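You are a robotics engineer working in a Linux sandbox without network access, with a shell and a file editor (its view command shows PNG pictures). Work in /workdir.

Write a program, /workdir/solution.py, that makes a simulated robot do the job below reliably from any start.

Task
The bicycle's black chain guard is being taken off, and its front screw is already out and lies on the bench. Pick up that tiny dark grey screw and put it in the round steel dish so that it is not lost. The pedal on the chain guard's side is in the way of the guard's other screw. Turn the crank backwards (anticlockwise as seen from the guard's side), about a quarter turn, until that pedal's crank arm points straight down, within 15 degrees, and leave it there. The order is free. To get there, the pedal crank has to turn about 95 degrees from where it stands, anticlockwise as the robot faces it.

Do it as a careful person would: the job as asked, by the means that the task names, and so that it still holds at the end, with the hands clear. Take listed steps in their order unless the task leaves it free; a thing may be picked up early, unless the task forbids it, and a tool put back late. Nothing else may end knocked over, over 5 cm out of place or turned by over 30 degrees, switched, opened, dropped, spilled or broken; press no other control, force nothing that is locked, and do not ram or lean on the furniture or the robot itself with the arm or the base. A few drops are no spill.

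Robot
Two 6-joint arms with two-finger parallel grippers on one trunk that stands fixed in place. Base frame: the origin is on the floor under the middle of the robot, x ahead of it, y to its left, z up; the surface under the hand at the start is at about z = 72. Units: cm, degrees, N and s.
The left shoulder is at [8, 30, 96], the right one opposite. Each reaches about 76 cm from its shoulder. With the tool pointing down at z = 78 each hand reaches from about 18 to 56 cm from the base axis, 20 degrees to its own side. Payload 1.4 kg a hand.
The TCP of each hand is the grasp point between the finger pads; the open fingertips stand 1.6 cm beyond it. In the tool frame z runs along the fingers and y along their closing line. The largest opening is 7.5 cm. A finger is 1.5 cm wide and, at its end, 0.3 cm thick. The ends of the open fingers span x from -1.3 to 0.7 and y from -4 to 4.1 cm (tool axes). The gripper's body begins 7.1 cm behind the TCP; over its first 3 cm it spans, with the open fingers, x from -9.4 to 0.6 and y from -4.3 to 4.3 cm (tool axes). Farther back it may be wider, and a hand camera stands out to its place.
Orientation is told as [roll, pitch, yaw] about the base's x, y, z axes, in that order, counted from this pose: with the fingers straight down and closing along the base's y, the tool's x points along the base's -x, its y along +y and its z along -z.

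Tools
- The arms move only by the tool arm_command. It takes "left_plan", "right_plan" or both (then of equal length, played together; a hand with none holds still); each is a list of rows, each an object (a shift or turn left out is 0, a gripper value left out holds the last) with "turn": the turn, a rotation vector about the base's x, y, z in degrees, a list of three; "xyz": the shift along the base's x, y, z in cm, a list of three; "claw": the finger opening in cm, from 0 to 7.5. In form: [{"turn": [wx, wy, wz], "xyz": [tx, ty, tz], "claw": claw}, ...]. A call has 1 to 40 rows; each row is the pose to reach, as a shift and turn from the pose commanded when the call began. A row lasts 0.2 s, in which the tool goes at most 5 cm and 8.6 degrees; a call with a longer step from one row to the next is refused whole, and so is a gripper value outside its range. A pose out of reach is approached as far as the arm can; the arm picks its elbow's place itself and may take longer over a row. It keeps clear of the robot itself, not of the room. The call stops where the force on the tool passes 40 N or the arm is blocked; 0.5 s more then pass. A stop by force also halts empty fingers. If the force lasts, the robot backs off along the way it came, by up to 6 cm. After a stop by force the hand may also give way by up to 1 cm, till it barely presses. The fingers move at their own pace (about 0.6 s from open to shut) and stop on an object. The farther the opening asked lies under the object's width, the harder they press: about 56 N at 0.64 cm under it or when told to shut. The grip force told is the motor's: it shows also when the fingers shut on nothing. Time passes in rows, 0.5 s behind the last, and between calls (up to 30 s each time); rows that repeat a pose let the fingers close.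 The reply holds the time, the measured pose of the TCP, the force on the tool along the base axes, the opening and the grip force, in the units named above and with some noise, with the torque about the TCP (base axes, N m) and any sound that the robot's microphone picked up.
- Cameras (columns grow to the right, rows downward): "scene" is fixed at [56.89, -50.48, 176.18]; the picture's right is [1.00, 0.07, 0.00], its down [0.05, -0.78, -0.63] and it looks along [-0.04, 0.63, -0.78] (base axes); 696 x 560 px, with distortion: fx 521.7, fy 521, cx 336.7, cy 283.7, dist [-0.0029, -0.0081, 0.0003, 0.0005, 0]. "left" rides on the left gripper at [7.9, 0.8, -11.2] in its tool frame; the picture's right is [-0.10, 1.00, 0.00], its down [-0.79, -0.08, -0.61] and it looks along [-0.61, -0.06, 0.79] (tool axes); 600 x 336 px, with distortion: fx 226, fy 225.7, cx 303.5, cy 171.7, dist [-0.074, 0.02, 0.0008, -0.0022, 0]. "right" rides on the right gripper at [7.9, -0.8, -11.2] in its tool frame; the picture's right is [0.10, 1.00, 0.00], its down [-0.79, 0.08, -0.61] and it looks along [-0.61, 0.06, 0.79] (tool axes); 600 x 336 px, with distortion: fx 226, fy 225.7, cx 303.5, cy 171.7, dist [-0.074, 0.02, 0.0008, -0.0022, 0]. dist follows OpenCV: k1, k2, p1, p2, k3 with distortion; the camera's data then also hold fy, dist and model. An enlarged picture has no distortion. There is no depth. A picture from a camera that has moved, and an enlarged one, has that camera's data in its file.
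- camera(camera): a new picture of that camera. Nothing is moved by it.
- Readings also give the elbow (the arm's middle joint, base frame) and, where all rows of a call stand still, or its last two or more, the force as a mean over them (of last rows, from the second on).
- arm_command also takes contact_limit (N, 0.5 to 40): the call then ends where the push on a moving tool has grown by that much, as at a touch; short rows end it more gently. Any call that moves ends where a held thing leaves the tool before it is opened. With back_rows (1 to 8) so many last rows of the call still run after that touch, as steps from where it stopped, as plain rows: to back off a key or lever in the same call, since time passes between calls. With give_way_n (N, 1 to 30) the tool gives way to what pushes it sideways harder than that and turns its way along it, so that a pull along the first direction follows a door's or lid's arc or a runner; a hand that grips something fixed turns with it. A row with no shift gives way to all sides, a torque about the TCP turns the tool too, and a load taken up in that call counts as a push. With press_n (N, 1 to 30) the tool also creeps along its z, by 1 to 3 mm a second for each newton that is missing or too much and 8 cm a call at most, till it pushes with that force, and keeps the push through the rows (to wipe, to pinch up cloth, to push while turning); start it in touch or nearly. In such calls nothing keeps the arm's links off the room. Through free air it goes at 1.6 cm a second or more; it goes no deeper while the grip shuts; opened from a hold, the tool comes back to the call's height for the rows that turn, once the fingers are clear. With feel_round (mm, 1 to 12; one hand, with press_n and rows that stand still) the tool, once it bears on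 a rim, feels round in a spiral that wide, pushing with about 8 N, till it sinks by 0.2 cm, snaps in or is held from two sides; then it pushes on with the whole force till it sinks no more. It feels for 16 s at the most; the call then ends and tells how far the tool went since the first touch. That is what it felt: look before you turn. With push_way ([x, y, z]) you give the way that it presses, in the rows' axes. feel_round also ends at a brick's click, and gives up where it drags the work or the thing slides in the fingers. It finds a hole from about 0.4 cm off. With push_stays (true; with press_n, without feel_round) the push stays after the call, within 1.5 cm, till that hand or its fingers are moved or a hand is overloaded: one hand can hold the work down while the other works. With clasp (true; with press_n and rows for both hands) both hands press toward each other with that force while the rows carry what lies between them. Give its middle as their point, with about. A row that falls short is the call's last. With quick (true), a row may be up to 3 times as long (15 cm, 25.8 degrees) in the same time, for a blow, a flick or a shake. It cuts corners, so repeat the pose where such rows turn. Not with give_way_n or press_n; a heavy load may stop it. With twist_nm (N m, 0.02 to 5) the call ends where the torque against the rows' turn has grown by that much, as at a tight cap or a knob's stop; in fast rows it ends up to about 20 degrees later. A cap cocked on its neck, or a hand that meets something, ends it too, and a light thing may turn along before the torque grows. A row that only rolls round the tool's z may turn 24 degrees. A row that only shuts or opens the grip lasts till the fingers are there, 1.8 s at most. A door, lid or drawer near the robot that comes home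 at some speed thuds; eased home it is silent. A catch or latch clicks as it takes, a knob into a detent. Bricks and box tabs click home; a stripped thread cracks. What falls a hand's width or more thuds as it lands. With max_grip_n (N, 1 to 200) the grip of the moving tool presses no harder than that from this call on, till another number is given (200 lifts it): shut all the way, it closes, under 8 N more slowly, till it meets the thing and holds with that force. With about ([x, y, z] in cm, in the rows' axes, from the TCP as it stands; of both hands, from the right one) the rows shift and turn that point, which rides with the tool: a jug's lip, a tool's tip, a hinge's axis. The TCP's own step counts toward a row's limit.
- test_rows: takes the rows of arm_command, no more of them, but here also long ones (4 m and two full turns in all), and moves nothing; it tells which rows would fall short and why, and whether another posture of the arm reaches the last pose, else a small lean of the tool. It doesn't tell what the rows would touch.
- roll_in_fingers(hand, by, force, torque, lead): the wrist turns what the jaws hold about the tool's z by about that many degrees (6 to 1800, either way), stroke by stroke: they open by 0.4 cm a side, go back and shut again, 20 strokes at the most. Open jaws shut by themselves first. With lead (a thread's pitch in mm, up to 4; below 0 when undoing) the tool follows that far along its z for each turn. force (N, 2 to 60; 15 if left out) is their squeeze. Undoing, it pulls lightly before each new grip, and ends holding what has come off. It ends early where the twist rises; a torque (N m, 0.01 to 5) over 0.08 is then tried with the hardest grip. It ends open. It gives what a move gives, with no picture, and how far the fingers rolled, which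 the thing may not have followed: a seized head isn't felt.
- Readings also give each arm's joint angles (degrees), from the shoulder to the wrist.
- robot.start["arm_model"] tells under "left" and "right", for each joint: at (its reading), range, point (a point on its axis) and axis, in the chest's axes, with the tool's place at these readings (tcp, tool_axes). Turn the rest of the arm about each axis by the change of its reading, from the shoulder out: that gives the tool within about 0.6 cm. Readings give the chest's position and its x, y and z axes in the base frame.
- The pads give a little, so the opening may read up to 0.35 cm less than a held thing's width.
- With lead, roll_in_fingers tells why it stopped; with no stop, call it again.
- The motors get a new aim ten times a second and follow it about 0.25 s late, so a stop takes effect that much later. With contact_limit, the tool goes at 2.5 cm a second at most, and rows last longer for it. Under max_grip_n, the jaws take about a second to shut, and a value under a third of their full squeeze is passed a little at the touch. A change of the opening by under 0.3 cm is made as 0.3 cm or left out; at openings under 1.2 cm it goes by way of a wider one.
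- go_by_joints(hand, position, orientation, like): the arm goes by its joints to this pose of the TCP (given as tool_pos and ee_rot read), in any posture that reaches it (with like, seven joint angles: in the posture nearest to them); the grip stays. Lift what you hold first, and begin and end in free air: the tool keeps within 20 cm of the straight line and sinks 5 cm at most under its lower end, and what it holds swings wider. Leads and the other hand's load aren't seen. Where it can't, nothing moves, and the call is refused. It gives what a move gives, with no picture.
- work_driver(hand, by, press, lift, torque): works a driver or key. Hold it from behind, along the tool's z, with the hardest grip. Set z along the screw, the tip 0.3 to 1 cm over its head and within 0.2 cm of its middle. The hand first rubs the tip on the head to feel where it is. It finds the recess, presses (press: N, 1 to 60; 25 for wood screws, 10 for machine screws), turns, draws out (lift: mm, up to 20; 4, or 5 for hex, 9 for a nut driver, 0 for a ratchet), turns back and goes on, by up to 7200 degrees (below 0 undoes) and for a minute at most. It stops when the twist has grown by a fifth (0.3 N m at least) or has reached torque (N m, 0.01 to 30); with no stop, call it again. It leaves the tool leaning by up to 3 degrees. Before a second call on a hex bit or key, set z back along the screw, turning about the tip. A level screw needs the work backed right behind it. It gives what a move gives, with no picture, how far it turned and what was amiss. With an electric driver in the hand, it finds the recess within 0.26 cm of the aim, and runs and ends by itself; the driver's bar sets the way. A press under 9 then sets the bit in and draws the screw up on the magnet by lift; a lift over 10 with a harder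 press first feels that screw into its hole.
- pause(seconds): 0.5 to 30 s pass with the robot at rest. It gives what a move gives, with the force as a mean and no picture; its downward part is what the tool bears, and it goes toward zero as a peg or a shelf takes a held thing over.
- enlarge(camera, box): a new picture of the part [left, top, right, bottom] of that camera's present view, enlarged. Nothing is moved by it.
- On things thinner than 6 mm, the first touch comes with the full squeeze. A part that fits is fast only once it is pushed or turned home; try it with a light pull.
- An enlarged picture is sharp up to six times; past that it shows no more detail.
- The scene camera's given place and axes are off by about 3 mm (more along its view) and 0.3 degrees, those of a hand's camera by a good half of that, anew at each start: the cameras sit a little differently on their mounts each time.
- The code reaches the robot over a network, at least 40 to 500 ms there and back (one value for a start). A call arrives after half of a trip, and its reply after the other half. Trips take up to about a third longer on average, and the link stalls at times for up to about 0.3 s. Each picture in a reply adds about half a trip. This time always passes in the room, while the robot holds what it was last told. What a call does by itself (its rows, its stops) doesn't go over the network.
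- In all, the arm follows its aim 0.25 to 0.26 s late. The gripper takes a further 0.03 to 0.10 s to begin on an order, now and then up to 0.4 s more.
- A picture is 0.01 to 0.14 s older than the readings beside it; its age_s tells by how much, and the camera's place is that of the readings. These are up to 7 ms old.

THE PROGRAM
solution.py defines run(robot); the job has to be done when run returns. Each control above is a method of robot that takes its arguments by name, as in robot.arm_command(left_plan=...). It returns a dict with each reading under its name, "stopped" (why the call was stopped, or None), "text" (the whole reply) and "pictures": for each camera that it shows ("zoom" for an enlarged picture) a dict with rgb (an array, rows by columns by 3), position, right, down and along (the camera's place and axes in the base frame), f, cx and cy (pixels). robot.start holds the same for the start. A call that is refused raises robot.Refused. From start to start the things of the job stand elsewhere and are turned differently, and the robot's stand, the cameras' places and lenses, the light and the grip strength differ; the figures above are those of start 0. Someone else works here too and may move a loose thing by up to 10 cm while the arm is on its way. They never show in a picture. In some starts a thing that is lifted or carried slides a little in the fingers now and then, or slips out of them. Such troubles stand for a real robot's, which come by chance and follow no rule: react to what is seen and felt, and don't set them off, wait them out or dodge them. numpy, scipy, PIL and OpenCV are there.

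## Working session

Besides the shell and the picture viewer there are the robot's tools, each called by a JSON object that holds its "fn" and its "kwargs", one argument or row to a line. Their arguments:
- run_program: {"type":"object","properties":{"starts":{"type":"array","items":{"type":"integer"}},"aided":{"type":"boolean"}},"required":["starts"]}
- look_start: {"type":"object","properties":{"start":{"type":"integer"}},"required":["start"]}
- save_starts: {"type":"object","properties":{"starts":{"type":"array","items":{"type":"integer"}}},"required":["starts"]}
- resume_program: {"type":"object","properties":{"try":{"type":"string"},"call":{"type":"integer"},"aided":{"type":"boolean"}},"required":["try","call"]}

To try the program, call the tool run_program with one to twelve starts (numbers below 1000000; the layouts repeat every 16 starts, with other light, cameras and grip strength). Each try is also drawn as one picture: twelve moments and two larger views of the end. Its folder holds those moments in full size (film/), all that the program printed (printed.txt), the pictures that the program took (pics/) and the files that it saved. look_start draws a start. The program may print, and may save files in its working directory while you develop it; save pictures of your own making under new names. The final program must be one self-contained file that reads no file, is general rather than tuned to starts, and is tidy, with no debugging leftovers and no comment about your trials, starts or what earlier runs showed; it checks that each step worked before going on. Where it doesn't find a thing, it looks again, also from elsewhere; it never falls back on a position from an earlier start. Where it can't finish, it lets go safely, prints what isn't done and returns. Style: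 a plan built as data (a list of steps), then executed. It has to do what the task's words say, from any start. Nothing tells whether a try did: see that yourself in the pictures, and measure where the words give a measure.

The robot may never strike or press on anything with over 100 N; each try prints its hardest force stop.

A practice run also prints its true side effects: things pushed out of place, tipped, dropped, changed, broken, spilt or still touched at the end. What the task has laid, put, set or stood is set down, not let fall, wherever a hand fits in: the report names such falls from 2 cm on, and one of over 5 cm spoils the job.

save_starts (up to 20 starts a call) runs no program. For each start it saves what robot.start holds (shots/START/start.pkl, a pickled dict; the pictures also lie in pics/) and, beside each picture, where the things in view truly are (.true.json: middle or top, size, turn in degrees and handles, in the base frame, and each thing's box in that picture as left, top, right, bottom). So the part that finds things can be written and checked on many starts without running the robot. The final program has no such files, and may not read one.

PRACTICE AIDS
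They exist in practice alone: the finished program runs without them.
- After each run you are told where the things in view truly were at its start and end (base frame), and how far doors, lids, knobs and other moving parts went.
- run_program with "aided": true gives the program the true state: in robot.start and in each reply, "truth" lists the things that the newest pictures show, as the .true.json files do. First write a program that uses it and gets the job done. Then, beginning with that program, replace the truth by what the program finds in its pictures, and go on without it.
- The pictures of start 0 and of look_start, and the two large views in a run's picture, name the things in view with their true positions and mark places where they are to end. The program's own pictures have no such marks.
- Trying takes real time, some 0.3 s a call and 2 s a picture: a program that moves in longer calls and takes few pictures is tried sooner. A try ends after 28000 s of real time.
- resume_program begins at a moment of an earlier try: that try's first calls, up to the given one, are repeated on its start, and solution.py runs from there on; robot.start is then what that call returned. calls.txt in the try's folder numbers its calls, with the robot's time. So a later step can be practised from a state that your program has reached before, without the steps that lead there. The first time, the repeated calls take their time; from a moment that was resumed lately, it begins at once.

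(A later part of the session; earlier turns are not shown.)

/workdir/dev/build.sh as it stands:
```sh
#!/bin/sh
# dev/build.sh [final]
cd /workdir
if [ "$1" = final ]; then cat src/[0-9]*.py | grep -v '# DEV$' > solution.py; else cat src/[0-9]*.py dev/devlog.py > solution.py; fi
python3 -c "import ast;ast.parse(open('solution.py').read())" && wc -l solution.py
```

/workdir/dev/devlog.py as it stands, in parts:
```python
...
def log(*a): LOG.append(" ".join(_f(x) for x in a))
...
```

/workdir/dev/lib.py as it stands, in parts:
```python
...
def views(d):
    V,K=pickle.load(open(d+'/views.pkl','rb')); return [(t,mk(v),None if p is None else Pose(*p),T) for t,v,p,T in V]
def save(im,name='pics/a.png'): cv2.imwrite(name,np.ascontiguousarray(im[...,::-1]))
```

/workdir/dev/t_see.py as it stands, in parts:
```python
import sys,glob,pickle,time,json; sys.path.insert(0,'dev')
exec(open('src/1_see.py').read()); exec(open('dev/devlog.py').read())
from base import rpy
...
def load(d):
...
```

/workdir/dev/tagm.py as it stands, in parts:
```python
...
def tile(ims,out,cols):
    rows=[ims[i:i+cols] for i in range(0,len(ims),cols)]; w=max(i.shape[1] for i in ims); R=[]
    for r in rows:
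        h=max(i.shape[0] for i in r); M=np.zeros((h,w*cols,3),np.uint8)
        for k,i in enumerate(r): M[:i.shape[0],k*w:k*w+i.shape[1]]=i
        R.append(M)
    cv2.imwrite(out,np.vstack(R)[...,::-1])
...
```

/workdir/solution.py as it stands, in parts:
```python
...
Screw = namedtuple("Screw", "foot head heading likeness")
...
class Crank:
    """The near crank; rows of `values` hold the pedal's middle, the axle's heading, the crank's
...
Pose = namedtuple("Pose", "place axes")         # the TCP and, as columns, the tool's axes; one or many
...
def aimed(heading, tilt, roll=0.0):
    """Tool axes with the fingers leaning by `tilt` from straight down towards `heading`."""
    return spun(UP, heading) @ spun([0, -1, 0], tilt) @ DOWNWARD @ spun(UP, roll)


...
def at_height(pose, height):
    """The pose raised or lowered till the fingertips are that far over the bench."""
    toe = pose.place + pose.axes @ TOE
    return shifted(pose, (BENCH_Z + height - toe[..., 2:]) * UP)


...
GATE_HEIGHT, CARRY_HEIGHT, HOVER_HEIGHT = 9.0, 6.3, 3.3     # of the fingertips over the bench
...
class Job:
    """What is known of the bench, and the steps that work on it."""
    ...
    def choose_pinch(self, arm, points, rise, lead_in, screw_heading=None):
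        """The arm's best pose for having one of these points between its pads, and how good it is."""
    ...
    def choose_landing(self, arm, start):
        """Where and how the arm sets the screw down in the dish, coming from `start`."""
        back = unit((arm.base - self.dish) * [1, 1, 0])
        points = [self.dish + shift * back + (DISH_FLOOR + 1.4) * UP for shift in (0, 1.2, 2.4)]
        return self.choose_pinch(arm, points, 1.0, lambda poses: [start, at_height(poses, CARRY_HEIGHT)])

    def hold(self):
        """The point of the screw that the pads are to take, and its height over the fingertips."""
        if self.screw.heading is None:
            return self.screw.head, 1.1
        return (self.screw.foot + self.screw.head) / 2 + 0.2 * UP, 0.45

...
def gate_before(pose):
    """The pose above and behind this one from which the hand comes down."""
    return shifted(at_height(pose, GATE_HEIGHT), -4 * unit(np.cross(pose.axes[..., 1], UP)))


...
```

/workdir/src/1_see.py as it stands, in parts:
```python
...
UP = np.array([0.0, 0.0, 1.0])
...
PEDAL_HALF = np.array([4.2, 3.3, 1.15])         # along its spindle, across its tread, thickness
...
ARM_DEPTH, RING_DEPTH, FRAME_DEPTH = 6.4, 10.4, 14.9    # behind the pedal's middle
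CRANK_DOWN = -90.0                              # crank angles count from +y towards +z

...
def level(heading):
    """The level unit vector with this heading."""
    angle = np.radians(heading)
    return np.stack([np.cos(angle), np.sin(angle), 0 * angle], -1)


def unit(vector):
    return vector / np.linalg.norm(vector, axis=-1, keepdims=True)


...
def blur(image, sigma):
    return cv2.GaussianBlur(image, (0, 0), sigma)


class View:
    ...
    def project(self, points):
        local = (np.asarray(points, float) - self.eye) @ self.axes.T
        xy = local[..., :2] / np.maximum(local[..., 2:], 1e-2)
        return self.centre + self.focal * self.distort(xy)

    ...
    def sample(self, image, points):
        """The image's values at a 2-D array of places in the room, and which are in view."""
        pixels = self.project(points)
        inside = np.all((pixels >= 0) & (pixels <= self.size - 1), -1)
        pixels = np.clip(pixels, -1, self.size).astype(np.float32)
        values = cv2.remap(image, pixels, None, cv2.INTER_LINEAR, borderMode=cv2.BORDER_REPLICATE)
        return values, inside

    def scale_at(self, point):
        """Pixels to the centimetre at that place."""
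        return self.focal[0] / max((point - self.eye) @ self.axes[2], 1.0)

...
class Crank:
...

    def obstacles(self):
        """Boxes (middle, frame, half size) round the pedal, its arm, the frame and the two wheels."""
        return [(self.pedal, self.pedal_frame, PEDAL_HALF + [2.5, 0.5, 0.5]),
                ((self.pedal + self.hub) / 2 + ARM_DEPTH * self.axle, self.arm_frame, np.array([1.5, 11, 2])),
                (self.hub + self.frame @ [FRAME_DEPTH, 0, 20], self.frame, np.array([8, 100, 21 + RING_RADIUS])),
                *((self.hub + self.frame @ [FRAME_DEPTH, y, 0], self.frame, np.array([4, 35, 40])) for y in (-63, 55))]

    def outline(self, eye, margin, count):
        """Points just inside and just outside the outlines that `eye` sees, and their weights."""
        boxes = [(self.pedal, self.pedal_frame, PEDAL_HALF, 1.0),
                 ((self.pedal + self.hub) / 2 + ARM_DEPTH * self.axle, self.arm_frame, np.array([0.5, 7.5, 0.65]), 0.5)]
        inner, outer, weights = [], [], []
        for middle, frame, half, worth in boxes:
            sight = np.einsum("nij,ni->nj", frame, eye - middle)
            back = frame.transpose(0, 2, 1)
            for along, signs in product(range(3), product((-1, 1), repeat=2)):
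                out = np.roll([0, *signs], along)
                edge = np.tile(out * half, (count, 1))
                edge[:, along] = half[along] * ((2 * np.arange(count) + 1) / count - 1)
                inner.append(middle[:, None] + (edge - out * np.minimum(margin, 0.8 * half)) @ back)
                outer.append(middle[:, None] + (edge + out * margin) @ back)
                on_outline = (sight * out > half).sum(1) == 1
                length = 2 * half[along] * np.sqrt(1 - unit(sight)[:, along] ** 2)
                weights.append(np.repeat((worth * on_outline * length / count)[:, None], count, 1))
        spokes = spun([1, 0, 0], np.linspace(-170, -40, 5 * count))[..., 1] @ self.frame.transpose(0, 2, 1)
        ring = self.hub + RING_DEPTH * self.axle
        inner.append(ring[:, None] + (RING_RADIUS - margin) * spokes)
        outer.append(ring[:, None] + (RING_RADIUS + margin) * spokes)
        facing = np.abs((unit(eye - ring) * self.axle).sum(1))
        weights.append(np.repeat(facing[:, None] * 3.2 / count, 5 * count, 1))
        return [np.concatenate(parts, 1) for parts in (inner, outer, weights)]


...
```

```bash
cd /workdir; cat dev/sum.py; python3 dev/sum.py runs/012_start*; cat dev/lg.sh; dev/lg.sh runs/012_start28 approach_screw locate_crank | cut -c1-200 | head -90
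```

```text
import sys,re
for d in sys.argv[1:]:
    L=[' '.join(l.split()) for l in open(d+'/log.txt')]; step=''; out=[]; nm=0
    for i,l in enumerate(L):
        nxt=L[i+1] if i+1<len(L) else ''
        if l.startswith('STEP'):
            if step=='straddle_screw': out.append(f'n{nm} '+lastmiss+' toe '+lastmove.split('toe ')[1][:5])
            if step=='lift_screw': out.append('w '+lastmove.split(' w ')[1][:4])
            if step=='set_screw_down': out.append(f'down n{nm} toe {low}')
            step=l[5:]; nm=0; low=99
        elif l[:2] in('l ','r '): nm+=1; lastmove=l; low=min(low,float(l.split('toe ')[1].split()[0]))
        elif l.startswith('miss'): lastmiss=l
        elif l.startswith('look') and 'None' in l: out.append(f'!{step}:{l}')
        elif l.startswith(('TROUBLE','SHORT','Traceback')): out.append('!!'+l[:110]+'\n    ')
        elif l.startswith('specks'): out.append('sure '+l[l.rindex('['):])
        elif l.startswith('agreed') and step=='straddle_screw': out.append(re.sub(r' spread.*','',l))
        elif l.startswith('crank '): v=re.findall(r'-?[\d.]+',l); out.append('crank '+','.join(f'{float(x):.0f}' for x in v[4:]))
        elif l.startswith('pinch') and step=='carry_screw': out.append(re.sub(r'\[.*\] ','',l)[6:])
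        elif l.startswith('fit') and step=='check_screw': out.append('chk '+l.split('] ')[-1].split()[0])
        elif l.startswith('dish') and step in('carry_screw','approach_screw'): out.append('D'+l[l.index('['):].replace('0.','.'))
    print(d[5:],' | '.join(out))
012_start21 crank 5,39,22,20,17 | sure [0.93 0.27 0.00] | D[.09 .82] [.36 .58] | agreed 5 standing 4.55 lying 3.53 45 | n4 miss [-0.02 -0.01 -0.17] toe 0.37  | w 0.86 | right swing -8.00 tilt 22.50 rating 1.94 bend 83.40 room 4.16 | D[.7 .54] [.31 .43] | down n4 toe 1.73 | chk 0.85 | crank 5,40,21,20,18 | !!SHORT [left hand out of reach, approached as far as the arm can: row 1 (row 1: the arm can't take that pose fr
     | crank -89,40,23,32,31
012_start25 crank 3,39,17,19,15 | sure [0.83 0.14 0.04] | D[.57 .84] [.33 .60] | agreed 5 standing 4.26 lying 3.32 45 | n4 miss [-0.01 -0.01 0.12] toe 0.08  | w 0.84 | right swing 0.00 tilt 40.00 rating 1.87 bend 45.14 room 3.62 | D[.72 .6 ] [.28 .54] | down n4 toe 1.58 | chk 0.78 | crank 3,39,16,19,15 | crank -88,41,22,32,30
012_start26 crank 5,39,19,20,21 | sure [0.93 0.19 0.09] | D[.31 .77] [.28 .59] | agreed 5 standing 4.57 lying 3.55 330 | n4 miss [ 0.21 -0.04 0.07] toe 0.13  | w 0.85 | left swing 0.00 tilt 37.50 rating 1.91 bend 47.31 room 3.80 | D[.66 .66] [.28 .57] | down n4 toe 1.62 | chk 0.73 | crank 5,37,20,21,19 | crank -88,42,22,34,26
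012_start27 !!SHORT [left hand out of reach, approached as far as the arm can: row 9 (row 9: joint 4 at its end (1 is at the
     | crank 6,38,22,18,19 | sure [0.91 0.44 0.21] | D[.32 .77] [.38 .54] | agreed 5 standing 4.59 lying 3.54 45 | n4 miss [ 0.03 -0.03 -0.06] toe 0.27  | w 0.87 | right swing 0.00 tilt 20.00 rating 1.96 bend 59.56 room 4.15 | D[.68 .59] [.31 .47] | down n4 toe 1.74 | chk 0.85 | !!SHORT [left hand out of reach, approached as far as the arm can: row 8 (row 8: joint 4 at its end (1 is at the
     | crank 5,39,22,18,20 | crank -90,41,20,27,25
012_start28 crank 5,37,24,21,20 | sure [0.79 0 0] | D[.35 .67] [.35 .52] | agreed 5 standing 4.18 lying 3.30 60 | n4 miss [-0.06 -0.1 0.11] toe 0.09  | w 0.89 | right swing -8.00 tilt 22.50 rating 1.88 bend 83.55 room 4.16 | D[.66 .69] [.40 .47] | right swing 0.00 tilt 20.00 rating 1.84 bend 54.33 room 4.15 | D[.78 .74] [.33 .49] | down n4 toe 1.58 | chk 0.84 | crank 5,37,23,22,21 | crank -88,42,30,34,27
012_start31 crank 5,37,21,21,22 | sure [0.96 0.02 0.18] | D[.32 .56] [.32 .42] | agreed 5 standing 4.62 lying 3.52 30 | n4 miss [ 0.06 -0.02 0.1 ] toe 0.10  | w 0.94 | right swing -8.00 tilt 47.50 rating 1.73 bend 61.97 room 2.93 | D[.7 .32] [.31 .34] | down n5 toe 1.7 | chk 0.74 | crank 4,37,21,21,21 | crank -89,38,22,31,31
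012_start35 crank 4,37,25,25,19 | sure [0.94 0.19 0.27] | D[.38 .25] [.36 .30] | agreed 5 standing 4.58 lying 3.49 45 | n8 miss [-0.03 -0.08 -0.04] toe 0.25  | w 0.88 | right swing -16.00 tilt 50.00 rating 1.58 bend 79.66 room 1.90 | D[.66 .22] [.30 .27] | down n4 toe 1.75 | chk 0.80 | crank 4,36,24,25,21 | crank -90,39,25,32,24
#!/bin/sh
# lg.sh rundir from-step to-step : compact log
awk -v a="STEP $2" -v b="STEP $3" '$0==a{p=1} $0==b{p=0} p||/TROUBLE/' $1/log.txt | grep -v "^  view \|^dish\|TRUTH steel" | tr -s ' ' | cut -c1-150
STEP approach_screw
 l 31 [ 24.01 30. 100.27] toe 26.62 lag [-0.01 0. -0.27] F [ 0 -1 1] w 7.50 
 r 32 [ 23.76 -30.16 99.81] toe 26.16 lag [0.24 0.16 0.19] F [ 0 1 -2] w 7.50 
 r 34 [ 23.76 -30.1 99.83] toe 26.18 lag [0.24 0.1 0.17] F [ 1 -1 -2] w 3.01 
 r 38 [ 52.87 -12.85 83.14] toe 9.44 lag [ 0.11 0.11 -0.44] F [-6 -2 0] w 3.01 
look right [[0.26 0.49 0.36] [ 0.02 -0.09 -0.11]]
fit [[55.42 -8.93 72. ] None] 0.94 standing 0.94 contrast 0.71 #k25
agreed 4 standing 3.24 lying 2.50 285 spread [0.48 0.2 0.28 0.22]
TRUTH front guard screw error [-0.28 -0.33 -0.7 ] true [55.70 -8.60 72.70] 0
STEP straddle_screw
 r 42 [55.4 -9.33 77.9 ] toe 4.20 lag [-0.28 -0.03 -0.9 ] F [ 0 -1 1] w 3.01 
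look right [[-0.02 -0. -0.04] [ 0.07 -0.03 -0.03]]
fit [[55.42 -8.93 72. ] None] 0.95 standing 0.95 contrast 0.71 #k26
agreed 5 standing 4.18 lying 3.30 60 spread [0.52 0.2 0.25 0.17 0.17]
TRUTH front guard screw error [-0.28 -0.33 -0.7 ] true [55.70 -8.60 72.70] 0
 r 45 [55.2 -9.41 76.04] toe 2.33 lag [-0.36 0.03 -0.83] F [1 0 3] w 3.01 
miss [-0. 0.1 -2.13]
 r 46 [55.14 -9.22 74.77] toe 1.06 lag [-0.38 -0.11 -0.79] F [ 0 -1 2] w 3.01 
miss [-0.12 -0.06 -0.86]
 r 48 [55.07 -9.25 73.8 ] toe 0.09 lag [-0.33 -0.21 -0.69] F [1 0 2] w 3.01 
miss [-0.06 -0.1 0.11]
look right [[-0.03 -0.02 -0.05] [-0.04 0.01 0.02]]
STEP lift_screw
 r 53 [54.82 -9.31 73.51] toe -0.20 lag [-0.12 -0.14 -0.38] F [-6 -3 1] w 0.89 
 r 55 [54.32 -9.7 78.42] toe 4.71 lag [0.38 0.25 1.21] F [ 0 0 -2] w 0.89 
 r 56 [55.27 -9.19 80.91] toe 7.20 lag [-0.07 0.13 0.3 ] F [-2 -2 0] w 0.89 
 r 57 [54.57 -9.42 79.51] toe 5.80 lag [0.18 0.24 0.8 ] F [ 6 2 -1] w 0.89 
STEP carry_screw
pinch right [ 50.2 -19.2 74.75] swing -8.00 tilt 22.50 rating 1.88 bend 83.55 room 4.16
 r 60 [ 49.4 -18.96 79.46] toe 5.75 lag [ 0.29 -0.29 0.55] F [ 7 2 -2] w 0.89 
look right [[-0.86 -0.76 0.12] [0.01 0.17 0.08]]
pinch right [ 57.4 -25.6 74.75] swing 0.00 tilt 20.00 rating 1.84 bend 54.33 room 4.15
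 r 64 [ 56.84 -25.58 80.46] toe 6.75 lag [ 0.06 -0.06 -0.45] F [-10 1 1] w 0.89 
look right [[0.14 0.01 0.07] [0.02 0.07 0.04]]
STEP set_screw_down
 r 68 [ 57.14 -25.58 75.82] toe 2.11 lag [-0.18 -0.12 -0.81] F [0 2 2] w 0.89 
 r 69 [ 56.97 -25.66 75.36] toe 1.65 lag [-0.26 -0.1 -0.71] F [0 0 1] w 0.89 
 r 72 [ 56.95 -25.69 75.29] toe 1.58 lag [-0.24 -0.07 -0.64] F [1 0 1] w 2.50 
 r 73 [ 56.54 -25.67 79.98] toe 6.27 lag [0.35 0.03 1.03] F [ 0 -1 -3] w 2.50 
STEP check_screw
look right [[ 0.04 0.11 -0.03] [-0.05 -0. -0.1 ]]
fit [[ 57.84 -25.66 73.35] 0] 0.84 standing 0.78 contrast 0.77 #k27
STEP get_clear
 r 77 [ 56.53 -25.68 79.92] toe 6.21 lag [0.32 0.04 0.99] F [ 0 0 -2] w 2.50 
 r 82 [ 23.77 -30.07 99.78] toe 26.12 lag [0.23 0.07 0.22] F [ 1 2 -2] w 2.50 
STEP get_clear
```

View /workdir/runs/012_start28/film.png

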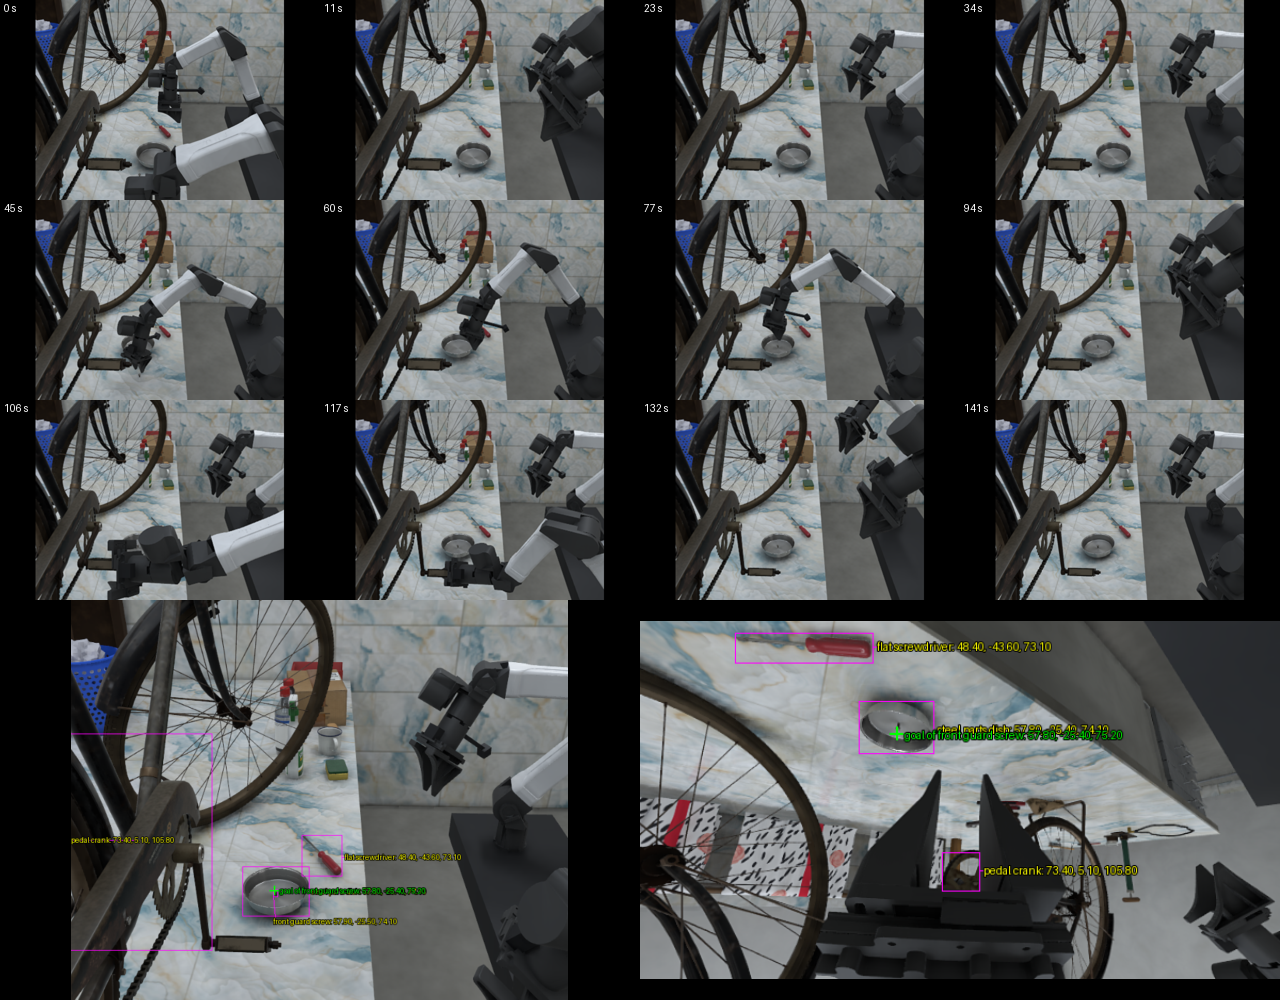

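```bash
cd /workdir; grep -n -B4 -A3 SHORT runs/012_start21/log.txt runs/012_start27/log.txt | cut -c1-420; python3 - <<'E'
import pickle,numpy as np
np.set_printoptions(precision=1,suppress=True,linewidth=200)
for d in ('runs/012_start21','runs/012_start27','runs/012_start35'):
    M,am=pickle.load(open(d+'/moves.pkl','rb'))
    L=open(d+'/log.txt').read().split('\n')
    print(d)
    for h,aim,rp,j,n in M:
        if h=='left':
            st=[l for l in L[:n] if l.startswith('STEP')][-1]
            print(st[5:],np.array(rp[0]),np.array(j))
print([(j['range']) for j in am['left']['joints']] if 'joints' in am['left'] else am['left'])
E
```

```text
runs/012_start21/log.txt-177- l 124 [52.79 -4.52 88.76] toe 16.01 lag [-0. -0.02 -0.89] F [-2 3 5] w 2.18  
runs/012_start21/log.txt-178- l 125 [52.81 -4.85 88.74] toe 16.02 lag [-0.02 0.3 -1.75] F [-4 3 6] w 2.18  
runs/012_start21/log.txt-179-STEP get_clear
runs/012_start21/log.txt-180- l 126 [52.82 -4.85 88.79] toe 16.07 lag [0. 0. 0.] F [0 1 0] w 7.49  
runs/012_start21/log.txt:181:SHORT [left hand out of reach, approached as far as the arm can: row 1 (row 1: the arm can't take that pose from this posture; short by 0.0 cm and 3.0 degrees)]
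runs/012_start21/log.txt-182- l 129 [42.22 -0.45 89.28] toe 16.53 lag [-0.1 -0.35 2.49] F [ 3 -2 -3] w 7.49  
runs/012_start21/log.txt-183- l 132 [23.93 30.45 97.99] toe 24.34 lag [ 0.07 -0.45 2.01] F [ 0 -4 -4] w 7.49  
runs/012_start21/log.txt-184-STEP check_crank
--
runs/012_start27/log.txt-14-  view 5 reference
runs/012_start27/log.txt-15-  view 6 reference
runs/012_start27/log.txt-16-STEP locate_crank
runs/012_start27/log.txt-17- l 15 [ 31.96 25.97 121.6 ] toe 48.05 lag [0. 0. 0.] F [-2 2 -8] w 7.50  
runs/012_start27/log.txt:18:SHORT [left hand out of reach, approached as far as the arm can: row 9 (row 9: joint 4 at its end (1 is at the shoulder); short by 0.5 cm and 0.0 degrees)]
runs/012_start27/log.txt-19- r 18 [ 32.07 -20.13 122.03] toe 48.48 lag [-0.07 0.13 -0.03] F [-1 0 -3] w 7.50  
runs/012_start27/log.txt-20-look left [[ 0.5 0.47 -0.22] [-0.1 0.46 -0.06]]
runs/012_start27/log.txt-21-  view 7 left
--
runs/012_start27/log.txt-150- r 102 [ 23.92 -30.05 99.72] toe 26.06 lag [0.08 0.05 0.28] F [ 0 1 -2] w 2.48  
runs/012_start27/log.txt-151-STEP get_clear
runs/012_start27/log.txt-152-STEP locate_crank
runs/012_start27/log.txt-153- l 105 [ 31.67 26.2 121.33] toe 47.77 lag [0. 0. 0.] F [-2 0 -5] w 7.50  
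runs/012_start27/log.txt:154:SHORT [left hand out of reach, approached as far as the arm can: row 8 (row 8: joint 4 at its end (1 is at the shoulder); short by 0.7 cm and 0.0 degrees)]
runs/012_start27/log.txt-155- r 108 [ 32.08 -19.99 121.85] toe 48.30 lag [-0.08 -0.01 0.15] F [ 0 -1 1] w 2.48  
runs/012_start27/log.txt-156-look left [[ 0.48 0.49 -0.15] [-0.02 0.41 0.02]]
runs/012_start27/log.txt-157-  view 42 left
runs/012_start21
map_bench [ 24.2  30.1 100.2] [-12.8 -38.9   0.  128.1  63.2  67.3 -37.3]
map_bench [ 24.2  30.1 100.2] [-12.9 -38.9   0.  128.1  63.2  67.3 -37.3]
locate_crank [ 32.2  24.8 121.2] [  6.  -11.4   0.   65.   81.6  79.8  -6.1]
locate_screw [24.4 28.8 99.2] [ -9.6 -39.3   0.  131.   59.7  67.9 -29.8]
approach_screw [24.2 28.7 99.2] [ -8.7 -39.9   0.  131.1  59.8  68.7 -29.3]
locate_crank [ 32.1  24.7 121.3] [  6.2 -11.7   0.   65.2  81.6  80.   -6. ]
grip_pedal [ 32.1  24.6 121.3] [  6.3 -11.7   0.   65.1  81.6  80.   -6. ]
grip_pedal [ 39.9  17.3 110.4] [ 10.4 -30.2   0.  134.2   0.6  80.2  54.7]
grip_pedal [ 45.1  15.4 108. ] [ 12.5 -16.    0.  130.5  -8.9  82.1  55.2]
grip_pedal [ 46.4  14.8 108.3] [ 13.1 -13.    0.  127.7  -9.3  82.7  55.3]
grip_pedal [ 53.4  12.2 106.1] [ 14.6   4.8   0.  116.4 -15.8  84.2  55.7]
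grip_pedal [ 53.6  12.  106.5] [ 14.8   5.1   0.  115.8 -16.2  84.4  56. ]
turn_crank [53.4 -5.7 87.9] [ 38.1  42.8   0.  110.8 -48.8 107.   63.1]
turn_crank [53.4 -6.1 87.9] [ 38.3  43.5   0.  110.6 -49.8 107.   64. ]
get_clear [53.4 -6.1 87.9] [ 38.3  43.4   0.  110.5 -49.6 107.   64.3]
get_clear [42.8 -1.7 88.4] [ 43.8  27.7   0.  139.4 -61.2 112.2  65.3]
get_clear [24.5 29.2 97.1] [-11.4 -38.7   0.  135.1  56.5  66.9 -31.9]
check_crank [ 32.5  25.  119.5] [  4.4 -14.1   0.   72.5  77.2  77.9  -7.4]
rest_arms [24.4 28.9 97.6] [ -9.7 -39.3   0.  134.3  57.   67.9 -30.3]
runs/012_start27
map_bench [ 24.4  30.1 100.2] [-12.5 -38.7   0.  127.9  62.8  67.6 -36.6]
map_bench [ 24.4  30.1 100.2] [-12.6 -38.7   0.  128.   62.8  67.6 -36.7]
locate_crank [ 32.8  27.2 121.9] [  0.   -6.7   0.   57.1  87.5  76.6 -14.6]
locate_screw [ 24.9  30.9 100.6] [-13.  -35.8   0.  125.7  63.5  69.2 -37. ]
approach_screw [ 24.9  31.4 100.3] [-15.2 -35.1   0.  125.8  63.8  68.  -39.2]
locate_crank [ 32.5  27.5 121.7] [ -0.6  -7.5   0.   58.5  87.2  76.3 -15.5]
grip_pedal [ 32.6  27.4 121.8] [ -0.5  -7.3   0.   58.1  87.3  76.3 -15.4]
grip_pedal [ 39.1  18.2 110.5] [  8.1 -31.1   0.  131.3   7.7  77.1  50.4]
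grip_pedal [ 44.1  16.2 108.3] [ 11.1 -17.9   0.  128.3  -2.2  80.   51.2]
grip_pedal [ 45.4  15.7 108.6] [ 11.4 -14.9   0.  125.7  -2.6  80.2  51.3]
grip_pedal [ 52.4  13.1 106.6] [ 13.4   2.4   0.  115.1  -9.5  82.1  51.9]
grip_pedal [ 52.6  13.  107. ] [ 13.5   2.6   0.  114.6  -9.9  82.2  52.4]
turn_crank [52.3 -4.9 88.1] [ 37.9  39.4   0.  113.4 -45.9 105.9  59.3]
turn_crank [52.4 -5.1 88.1] [ 38.   39.9   0.  113.4 -47.  105.9  59.7]
get_clear [52.3 -5.  87.6] [ 38.   40.1   0.  113.4 -46.4 105.9  59.5]
get_clear [41.7 -0.9 90. ] [ 43.8  19.6   0.  140.4 -51.1 111.1  61.4]
get_clear [ 25.1  30.9 100. ] [-13.3 -35.8   0.  127.1  62.1  69.  -36.9]
check_crank [ 33.   26.8 122.2] [  1.8  -6.1   0.   56.   87.4  78.4 -12.9]
rest_arms [ 24.9  30.5 100.4] [-11.8 -36.3   0.  126.1  63.   69.8 -35.4]
runs/012_start35
map_bench [ 24.3  30.1 100.3] [-12.9 -38.6   0.  127.7  63.4  67.1 -37.2]
map_bench [ 24.2  30.1 100.3] [-12.9 -38.6   0.  127.7  63.4  67.1 -37.3]
locate_crank [ 31.9  26.  121.9] [ 3.  -9.1  0.  59.6 86.3 78.2 -9.6]
locate_screw [ 24.6  29.6 100.1] [-10.8 -37.1   0.  127.6  62.2  68.5 -32.5]
approach_screw [ 24.2  29.8 100.1] [-11.8 -37.9   0.  127.7  63.3  68.3 -33.3]
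locate_crank [ 32.   25.7 122. ] [ 3.8 -8.8  0.  59.1 86.4 78.9 -8.9]
grip_pedal [ 32.   25.7 122.1] [ 3.8 -8.7  0.  58.8 86.4 78.9 -8.9]
grip_pedal [ 39.5  27.8 110.1] [-19.3 -27.6   0.  131.7   6.2  50.   45.7]
grip_pedal [ 44.5  25.6 108.1] [-11.3 -17.    0.  130.4  -5.   57.4  49.3]
grip_pedal [ 45.7  25.5 108.3] [-10.5 -14.1   0.  128.   -5.7  58.2  49.6]
grip_pedal [ 53.   22.6 106.6] [ -3.5   2.2   0.  118.  -13.2  64.8  51.9]
grip_pedal [ 53.1  22.5 106.7] [ -3.2   2.2   0.  117.9 -13.6  65.4  52.6]
turn_crank [52.8  5.3 87.9] [ 25.3  33.7   0.  127.8 -55.9  94.7  57.7]
turn_crank [52.8  4.5 87.8] [ 26.3  34.3   0.  127.  -56.   95.6  58.4]
get_clear [52.9  4.6 87.9] [ 26.1  34.3   0.  127.  -56.   95.4  58.5]
get_clear [42.1  8.5 90.9] [ 28.7  11.5   0.  154.3 -60.4  97.8  58.7]
get_clear [24.2 29.5 99.5] [-11.6 -37.9   0.  129.   62.2  67.6 -33.2]
check_crank [ 32.4  25.5 122. ] [ 4.4 -8.2  0.  58.9 85.7 79.3 -8.6]
rest_arms [ 24.3  29.8 100. ] [-11.9 -37.3   0.  127.6  63.2  68.1 -33.5]
{'at': [-0.28, 26.66, 0.0, 93.13, 60.08, 90.36, -0.26], 'range': [[-148.0, 173.0], [-88.0, 118.0], [0.0, 0.0], [2.0, 175.0], [-88.0, 88.0], [2.0, 178.0], [-118.0, 118.0]], 'point': [[6.0, 30.0, -4.09], [8.0, 30.01, 0.0], [8.0, 30.01, 0.0], [19.84, 30.07, 23.59], [44.09, 30.18, 16.63], [48.06, 30.21, 9.24], [44.11, 30.21, 5.7]], 'axis': [[0.0, 0.0, -1.0], [-0.0049, 1.0, 0.0], [0.0, 0.0, 0.0], [-0.0049, 1.0, 0.0], [-0.0049, 1.0, 0.0], [1.0, 0.0049, 0.0024], [-0.0023, -0.0064, 1.0]], 'slides': [False, False, False, False, False, False, False], 'tcp': [39.74, 30.29, -7.41], 'tool_axes': [[-1.0, -0.0004, -0.0024], [-0.0004, 1.0, 0.0064], [0.0023, 0.0064, -1.0]]}
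```

```bash
cd /workdir; cat dev/rivals.py dev/lib.py; ls runs; python3 dev/rivals.py 0.1 runs/012_start*
```

```text
import sys,re,pickle,cv2,numpy as np
rows=[]
for d in sys.argv[2:]:
    L=[' '.join(l.split()) for l in open(d+'/log.txt')]; V,K=pickle.load(open(d+'/views.pkl','rb')); groups=[]; last=''
    for l in L:
        if l.startswith('view') and l.endswith('zoom') and not last.startswith('view'): groups.append([])
        if l.startswith('view') and l.endswith('survey'): groups=[]; sv=True
        if l.startswith('fit') and groups: groups[-1].append(l)
        if l.startswith('specks'):
            sure=[float(x) for x in l[l.rindex('[')+1:-1].split()]
            for g,s in zip(groups,sure):
                if float(sys.argv[1])<s<0.7:
                    ims=[]
                    for f in g:
                        im=cv2.resize(K[int(f.split('#k')[1])],(240,120)); t=f.split('] ')[-1].split(); cv2.putText(im,f'{t[0]} c{t[4]}',(2,12),0,.4,(255,0,0)); ims.append(im)
                    im=np.hstack(ims+[np.zeros((120,240,3),np.uint8)]*(3-len(ims))); cv2.putText(im,d[-7:]+g[0][5:20]+f' {s}',(2,114),0,.45,(255,255,0)); rows.append(im)
        last=l
print(len(rows)); rows=rows[:12]; rows+=[rows[0]*0]*(len(rows)%2)
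cv2.imwrite('pics/a.png',np.hstack([np.vstack(rows[0::2]),np.vstack(rows[1::2])])[...,::-1])
import pickle,glob,sys,time,json
exec(open('/workdir/solution.py').read())
def mk(d):
    v=View.__new__(View); v.__dict__.update(d); return v
def views(d):
    V,K=pickle.load(open(d+'/views.pkl','rb')); return [(t,mk(v),None if p is None else Pose(*p),T) for t,v,p,T in V]
def save(im,name='pics/a.png'): cv2.imwrite(name,np.ascontiguousarray(im[...,::-1]))
002_start0
003_start0
003_start4
003_start9
004_start9
005_start2
006_start0
006_start1
006_start10
006_start11
006_start13
006_start14
006_start15
006_start3
006_start5
006_start6
006_start7
006_start8
007_start0
008_start13
008_start14
008_start6
009_start17
009_start18
009_start19
009_start20
009_start23
009_start24
010_start19
011_start19
012_start21
012_start25
012_start26
012_start27
012_start28
012_start31
012_start35
8
```

View /workdir/pics/a.png

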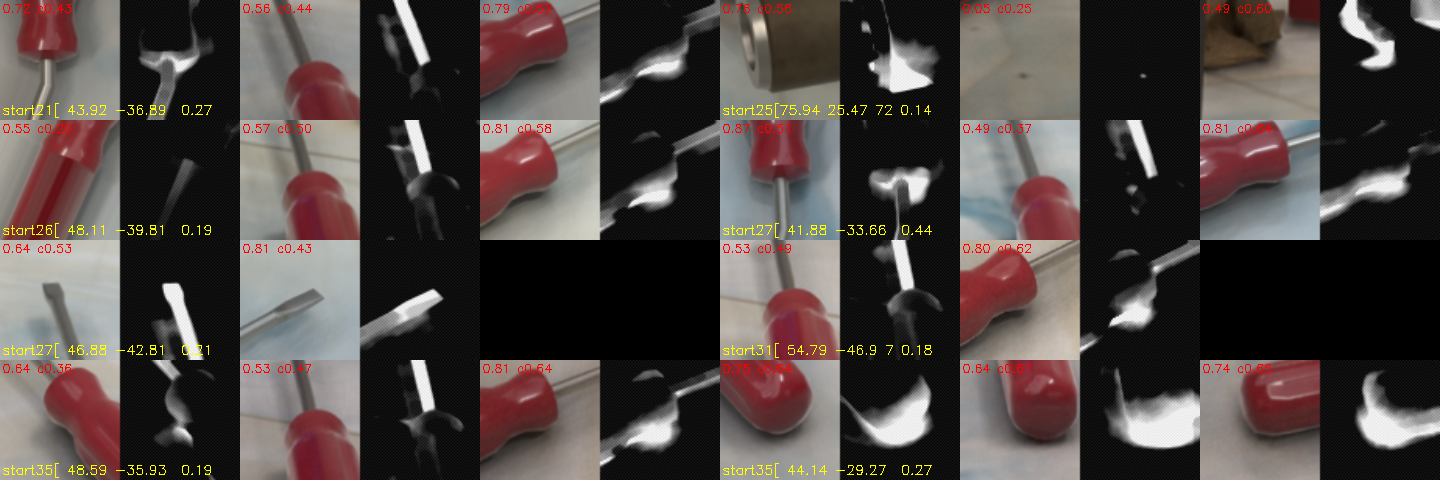

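```bash
cd /workdir; cat > dev/t_lone.py <<'E'
exec(open('dev/lib.py').read())
import re
from multiprocessing import Pool
def lone(view,foot):
    middle=foot+0.7*UP; sight=unit(middle-view.eye); across=unit(np.cross(sight,UP+1e-3)); frame=np.array([across,np.cross(sight,across)])
    ring=middle+1.4*level(np.arange(0,360,5))[None,:,:2]@frame
    smooth=blur(view.rgb,max(0.3,0.06*view.scale_at(middle)))
    g,_=view.sample(smooth,ring); g=g[0,:,1].astype(float)
    return g.min()/np.percentile(g,70)
def one(d):
    out=[]
    V=views(d); L=[' '.join(l.split()) for l in open(d+'/log.txt')]
    step=''; pend=[]
    for l in L:
        if l.startswith('STEP'): step=l[5:]
        m=re.match(r'view (\d+) (\w+)',l)
        if m and m[2]=='zoom' and step=='locate_screw': pend.append(int(m[1]))
        if m and m[2]=='survey': pend=[]
        if l.startswith('fit') and pend:
            i=pend.pop(0); v=V[i][1]; T=V[i][3]
            foot=np.array([float(x) for x in re.findall(r'-?[\d.]+',l)[:3]]); lk=float(l.split('] ')[-1].split()[0]); c=float(l.split('contrast')[1].split()[0])
            if 'front guard screw' not in T or c<0.42 or lk<0.62: continue
            true=np.linalg.norm((foot-T['front guard screw']['centre'])[:2])<1.5
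            out.append((true,lk,lone(v,foot)))
        if m and m[2]=='check':
            chk=int(m[1])
        if l.startswith('fit') and step=='check_screw':
            foot=np.array([float(x) for x in re.findall(r'-?[\d.]+',l)[:3]]); out.append((2,float(l.split('] ')[-1].split()[0]),lone(V[chk][1],foot)))
    return out
ds=[d for d in sorted(glob.glob('runs/0*')) if int(d[5:8]) in (7,8,9,12)]
R=np.array(sum(Pool(4).map(one,ds),[]),float)
for k,n in ((1,'true'),(0,'false'),(2,'dish')):
    r=R[R[:,0]==k]; print(n,len(r),np.sort(r[:,2]).round(2))
E
python3 dev/t_lone.py
```

```text
multiprocessing.pool.RemoteTraceback: 
"""
Traceback (most recent call last):
  File "/workdir/dev/t_lone.py", line 28, in one
    foot=np.array([float(x) for x in re.findall(r'-?[\d.]+',l)[:3]]); out.append((2,float(l.split('] ')[-1].split()[0]),lone(V[chk][1],foot)))
                                                                                    ~~~~~^^^^^^^^^^^^^^^^^^^^^^^^^^^^^^
ValueError: could not convert string to float: 'standing'
"""

The above exception was the direct cause of the following exception:

Traceback (most recent call last):
  File "/workdir/dev/t_lone.py", line 31, in <module>
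    R=np.array(sum(Pool(4).map(one,ds),[]),float)
                   ~~~~~~~~~~~^^^^^^^^
ValueError: could not convert string to float: 'standing'
```

```bash
cd /workdir; sed -i 's/in (7,8,9,12)/in (9,12)/' dev/t_lone.py; python3 dev/t_lone.py 2>&1 | tail -20
```

```text
true 36 [0.32 0.73 0.76 0.76 0.77 0.79 0.79 0.8  0.81 0.81 0.82 0.82 0.83 0.83 0.85 0.85 0.85 0.86 0.87 0.87 0.88 0.88 0.88 0.89 0.89 0.89 0.91 0.91 0.91 0.93 0.94 0.94 0.94 0.95 0.95 0.97]
false 38 [0.17 0.19 0.2  0.2  0.22 0.22 0.22 0.23 0.24 0.24 0.24 0.25 0.25 0.25 0.25 0.26 0.27 0.28 0.28 0.29 0.29 0.3  0.3  0.3  0.32 0.33 0.33 0.34 0.34 0.34 0.38 0.39 0.49 0.49 0.63 0.84 0.89 0.93]
dish 13 [0.36 0.43 0.58 0.6  0.63 0.64 0.67 0.67 0.75 0.75 0.77 0.78 0.78]
```

```bash
cd /workdir; cat dev/t_plan.py; sed -n 1,60p dev/base.py
```

```text
import json,pickle,sys,time
exec(open('solution.py').read())
def truth(i): return {t['name']:t for f in ('scene','left','right') for t in json.load(open(f'shots/{i}/pics/000_{f}.true.json'))['things']}
class R: pass
for i in range(16):
    T=truth(i); r=R(); r.start=pickle.load(open(f'shots/{i}/start.pkl','rb')); j=Job(r); LOG.clear()
    P=np.array(T['pedal crank']['handles'][0]); j.crank=Crank(np.r_[P,0,4.3,38])
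    j.dish=np.r_[T['steel parts dish']['centre'][:2],72]; f=np.r_[T['front guard screw']['centre'][:2],72]
    j.screw=Screw(f,f+1.3*UP,None,1); t=time.time()
    j.plan_pick(); print(i,j.arm.side,round(time.time()-t,1)); print('\n'.join('    '+l for l in LOG if j.arm.side in l))
a=j.right; e,w,b=a.posture(a.pose); print(e,w,b[-5:],r.start['right_elbow'],r.start['right_joint angles'])
import numpy as np, pickle, time, cv2
from scipy.spatial.transform import Rotation as Rot
from scipy.optimize import least_squares
np.set_printoptions(precision=2,suppress=True,linewidth=200)
R0=np.diag([-1.,1,-1])
def rpy(a): return Rot.from_euler('xyz',a,degrees=True).as_matrix()@R0
def ori(az,tilt,roll=0): return rpy([0,-tilt,az])@Rot.from_euler('z',roll,degrees=True).as_matrix()
def proj(p,X):
    d=np.asarray(X,float)-p['position']; z=d@p['along']
    x=(d@p['right'])/z; y=(d@p['down'])/z
    if 'dist' in p:
        k1,k2,p1,p2,k3=p['dist']; r2=x*x+y*y; g=1+k1*r2+k2*r2*r2+k3*r2**3
        x,y=x*g+2*p1*x*y+p2*(r2+2*x*x), y*g+p1*(r2+2*y*y)+2*p2*x*y
    return np.stack([p['cx']+p['f']*x,p['cy']+p.get('fy',p['f'])*y],-1)
def fk(m,q):
    R=np.eye(3);t=np.zeros(3)
    for a,p,at,qq in zip(m['axis'],m['point'],m['at'],q):
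        Ri=Rot.from_rotvec(np.radians(qq-at)*np.array(a)).as_matrix(); p=np.array(p)
        t=t+R@(p-Ri@p); R=R@Ri
    return R@np.array(m['tcp'])+t+[0,0,96], R@np.array(m['tool_axes']).T
def ik(m,P,R):
    idx=[0,1,3,4,5,6]; lo,hi=np.array(m['range'])[idx].T
    def res(x):
        q=np.zeros(7);q[idx]=x;p,r=fk(m,q)
        return np.r_[p-P,20*Rot.from_matrix(r@R.T).as_rotvec()]
    s=least_squares(res,np.array(m['at'])[idx],bounds=(lo,hi))
    return s.x,np.linalg.norm(s.fun)
class Rig:
    def __init__(s,robot): s.r=robot; s.st=dict(robot.start); s.log=[]
    def pose(s,h): return np.array(s.st[h+'_tool_pos']),rpy(s.st[h+'_ee_rot'])
    def cmd(s,**k):
        r=s.r.arm_command(**k); s.st.update(r); return r
    def move(s,h,P=None,R=None,claw=None,step=3.,ang=6.,hold=0,**k):
        p,r=s.pose(h); d=np.zeros(3) if P is None else np.array(P)-p
        w=np.zeros(3) if R is None else Rot.from_matrix(R@r.T).as_rotvec(degrees=True)
        n=int(max(1,np.ceil(np.linalg.norm(d)/step),np.ceil(np.linalg.norm(w)/ang)))
        rows=[{'xyz':list(d*i/n),'turn':list(w*i/n)} for i in list(range(1,n+1))+[n]*hold]
        if claw is not None: rows[0]['claw']=claw
        return s.cmd(**{h+'_plan':rows},**k)
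    def snap(s,c,box=None,tag=''):
        r=s.r.camera(camera=c) if box is None else s.r.enlarge(camera=c,box=[int(round(b)) for b in box])
        p=r['pictures'][c if box is None else 'zoom']
        s.log.append(dict(cam=c,tag=tag,pic=p,st={k:v for k,v in s.st.items() if k not in('pictures','text','arm_model')},truth=r.get('truth')))
        return p
    def save(s): pickle.dump(s.log,open('log.pkl','wb'))
    def show(s,h,tag=''):
        st=s.st; print(tag,st['t'],st[h+'_tool_pos'],st[h+'_ee_rot'],'F',st[h+'_wrist_force'],'w',st[h+'_grip_width'],st[h+'_joint angles'],st['stopped'])
```

```bash
cd /workdir; cat > dev/t_map.py <<'E'
import json,pickle,sys,time
exec(open('solution.py').read())
from multiprocessing import Pool
class R: pass
r=R(); r.start=pickle.load(open('shots/9/start.pkl','rb'))
P=np.array([float(a) for a in sys.argv[2:5]])
def cell(a):
    x,y=a; j=Job(r); j.crank=Crank(np.r_[P,0,4.3,38]); s=''
    if sys.argv[1]=='dish':
        j.dish=np.array([x,y,72.])
        for arm in j.arms:
            st=at_height(Pose(np.array([x-8,y+6*arm.sign,80.]),aimed(0,30)),CARRY_HEIGHT)
            st=at_height(Pose(np.array([min(x-8,52),y+6*arm.sign,80.]),aimed(0,30)),CARRY_HEIGHT)
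            s+=arm.side[0] if j.choose_landing(arm,st)[1]>-np.inf else '.'
    else:
        j.dish=np.array([50,-50 if y>-25 else 10,72.]); f=np.array([x,y,72.]); j.screw=Screw(f,f+1.3*UP,None,1) if sys.argv[1]=='stand' else Screw(f,f+.45*UP,0,1)
        point,rise=j.hold()
        for arm in j.arms:
            s+=arm.side[0] if j.choose_pinch(arm,[point],rise,lambda poses:[arm.rest,gate_before(poses),at_height(poses,HOVER_HEIGHT)])[1]>-np.inf else '.'
    return s
xs=np.arange(78,35,-3); ys=np.arange(20,-36,-5)
res=Pool(4).map(cell,[(x,y) for x in xs for y in ys])
print('   ',' '.join(f'{y:3d}' for y in ys))
for i,x in enumerate(xs): print(x,' ',' '.join(f'{s:>3}' for s in res[i*len(ys):(i+1)*len(ys)]))
E
nproc; python3 dev/t_map.py dish 64.8 18 107.1; python3 dev/t_map.py dish 54.8 13 107.1 | head -9; python3 dev/t_map.py stand 64.8 18 107.1 | head -9; python3 - <<'E'
import json
for i in range(16):
    T={t['name']:t for f in ('scene','left','right') for t in json.load(open(f'/workdir/shots/{i}/pics/000_{f}.true.json'))['things']}
    print(i,T['front guard screw']['centre'][:2],T['steel parts dish']['centre'][:2],T['pedal crank']['centre'][:2])
E
```

```text
2
     20  15  10   5   0  -5 -10 -15 -20 -25 -30 -35
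78    ..  ..  ..  ..  ..  ..  ..  ..  ..  ..  ..  ..
75    l.  l.  ..  ..  ..  ..  ..  .r  .r  .r  .r  .r
72    l.  l.  l.  l.  ..  .r  .r  .r  .r  .r  .r  .r
69    l.  l.  l.  l.  lr  .r  .r  .r  .r  .r  .r  .r
66    l.  l.  l.  lr  lr  lr  .r  .r  .r  .r  .r  .r
63    l.  l.  lr  lr  lr  lr  lr  .r  .r  .r  .r  .r
60    l.  l.  lr  lr  lr  lr  lr  .r  .r  .r  .r  .r
57    l.  lr  lr  lr  lr  lr  lr  lr  .r  .r  .r  .r
54    lr  lr  lr  lr  lr  lr  lr  lr  lr  .r  .r  .r
51    lr  lr  lr  lr  lr  lr  lr  lr  lr  .r  .r  .r
48    lr  lr  lr  lr  lr  lr  lr  lr  lr  .r  .r  .r
45    lr  lr  lr  lr  lr  lr  lr  lr  lr  lr  .r  .r
42    lr  lr  lr  lr  lr  lr  lr  lr  lr  lr  .r  .r
39    lr  lr  lr  lr  lr  lr  lr  lr  lr  lr  .r  .r
36    lr  lr  lr  lr  lr  lr  lr  lr  lr  lr  lr  .r
     20  15  10   5   0  -5 -10 -15 -20 -25 -30 -35
78    ..  ..  ..  ..  ..  ..  ..  ..  ..  ..  ..  ..
75    ..  ..  ..  ..  ..  ..  ..  ..  ..  ..  ..  ..
72    ..  ..  ..  ..  ..  ..  ..  ..  ..  ..  ..  ..
69    ..  ..  ..  ..  ..  ..  ..  ..  ..  ..  ..  ..
66    l.  l.  l.  .r  .r  lr  .r  .r  .r  .r  .r  .r
63    l.  l.  lr  .r  .r  lr  lr  .r  .r  .r  .r  .r
60    l.  l.  lr  .r  lr  lr  lr  .r  .r  .r  .r  .r
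57    l.  lr  lr  lr  lr  lr  lr  lr  .r  .r  .r  .r
     20  15  10   5   0  -5 -10 -15 -20 -25 -30 -35
78    ..  ..  ..  ..  ..  ..  ..  ..  ..  ..  ..  ..
75    ..  ..  ..  ..  ..  ..  ..  ..  ..  .r  ..  ..
72    l.  l.  l.  ..  ..  ..  .r  .r  .r  .r  .r  .r
69    l.  l.  l.  l.  ..  .r  .r  .r  .r  .r  .r  .r
66    l.  l.  l.  l.  lr  .r  .r  .r  .r  .r  .r  .r
63    l.  l.  l.  lr  lr  lr  .r  .r  .r  .r  .r  .r
60    l.  l.  lr  lr  lr  lr  lr  .r  .r  .r  .r  .r
57    l.  lr  lr  lr  lr  lr  lr  lr  .r  .r  .r  .r
0 [59.3, 2.3] [62.1, -12.5] [73.4, 0.1]
1 [60.3, -5.8] [63.8, -21.6] [73.4, 5.1]
2 [63.6, -6.9] [70.2, -21.1] [78.4, 0.1]
3 [57.5, 5.4] [63.7, -13.1] [68.4, 5.1]
4 [53.1, 3.1] [53.3, -9.2] [68.4, 0.1]
5 [55.5, 3.3] [49.5, -16.0] [68.4, -4.9]
6 [46.3, -12.4] [44.0, -32.4] [68.4, 0.1]
7 [60.5, 5.7] [49.7, -17.1] [73.4, 0.1]
8 [52.8, -3.0] [63.8, -16.8] [73.4, 5.1]
9 [59.5, -0.9] [66.9, -16.4] [78.4, 0.1]
10 [61.6, 3.9] [47.0, -16.2] [73.4, 0.1]
11 [54.7, 4.5] [53.2, -11.9] [68.4, -4.9]
12 [55.7, -8.6] [50.5, -19.1] [73.4, 5.1]
13 [66.7, -3.3] [53.0, -23.9] [73.4, -4.9]
14 [55.1, 7.7] [46.3, -9.4] [73.4, 0.1]
15 [64.3, -2.2] [65.9, -21.7] [73.4, 0.1]
```

```bash
cd /workdir; python3 - <<'E'
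import re
s=open('src/1_see.py').read()
old=s[s.index('    def obstacles(self):'):s.index('    def outline(self')]
new='''    def obstacles(self):
        """Boxes (middle, frame, half size) round the pedal, its arm and the rest of the bicycle."""
        return [(self.pedal, self.pedal_frame, PEDAL_HALF + [2.5, 0.5, 0.5]),
                ((self.pedal + self.hub) / 2 + ARM_DEPTH * self.axle, self.arm_frame, np.array([1.5, 11, 2])),
                *((self.hub + self.frame @ middle, self.frame, np.array(half)) for middle, half in BICYCLE_BOXES)]

'''
s=s.replace(old,new)
s=s.replace('''CRANK_DOWN = -90.0 ''','''BICYCLE_BOXES = [                               # middle (behind the pedal, along y, over the axle), half size
    ((FRAME_DEPTH, 44, 20), (7, 56, 31)),       # chain ring, guard and stays
    ((FRAME_DEPTH + 7, -50, 22), (13, 50, 28)),     # down tube, mudguard and far pedal
    ((FRAME_DEPTH - 1, -63, 0), (5, 35, 40)),   # front wheel
    ((FRAME_DEPTH, 55, 0), (4, 35, 40))]        # rear wheel
CRANK_DOWN = -90.0 ''')
open('src/1_see.py','w').write(s)
E
dev/build.sh; cat > dev/t_box.py <<'E'
exec(open('dev/lib.py').read())
ims=[]
for d,P in (('runs/012_start27',[54.8,13,107.1]),):
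    V=views(d); c=Crank(np.r_[P,0,4.3,38])
    sel=[v for t,v,p,T in V if t=='right'][:3]+[[v for t,v,p,T in V if t=='reference'][2]]
    sel=[sel[0],sel[1],sel[3]]
    for v in sel:
        im=cv2.resize(v.rgb,None,fx=1.3,fy=1.3)
        for (m,F,h),col in zip(c.obstacles()[2:],((255,0,0),(0,255,0),(255,255,0),(0,255,255))):
            for a in range(3):
                for s in product((-1,1),repeat=2):
                    e=np.tile(np.roll([0,*s],a)*h,(60,1)).astype(float); e[:,a]=np.linspace(-1,1,60)*h[a]
                    pts=m+e@F.T; pts=pts[pts[:,2]>71]
                    for p in v.project(pts): 
                        if abs(p).max()<2000: cv2.circle(im,tuple(np.int32(p*1.3)),1,col,-1)
        ims.append(im if v.size[0]!=600 else im[::-1,::-1])
a=np.vstack(ims[:2]); b=np.zeros((a.shape[0],ims[2].shape[1],3),np.uint8); b[:ims[2].shape[0]]=ims[2]
save(np.hstack([a,b]))
E
python3 dev/t_box.py
```

```text
1064 solution.py
```

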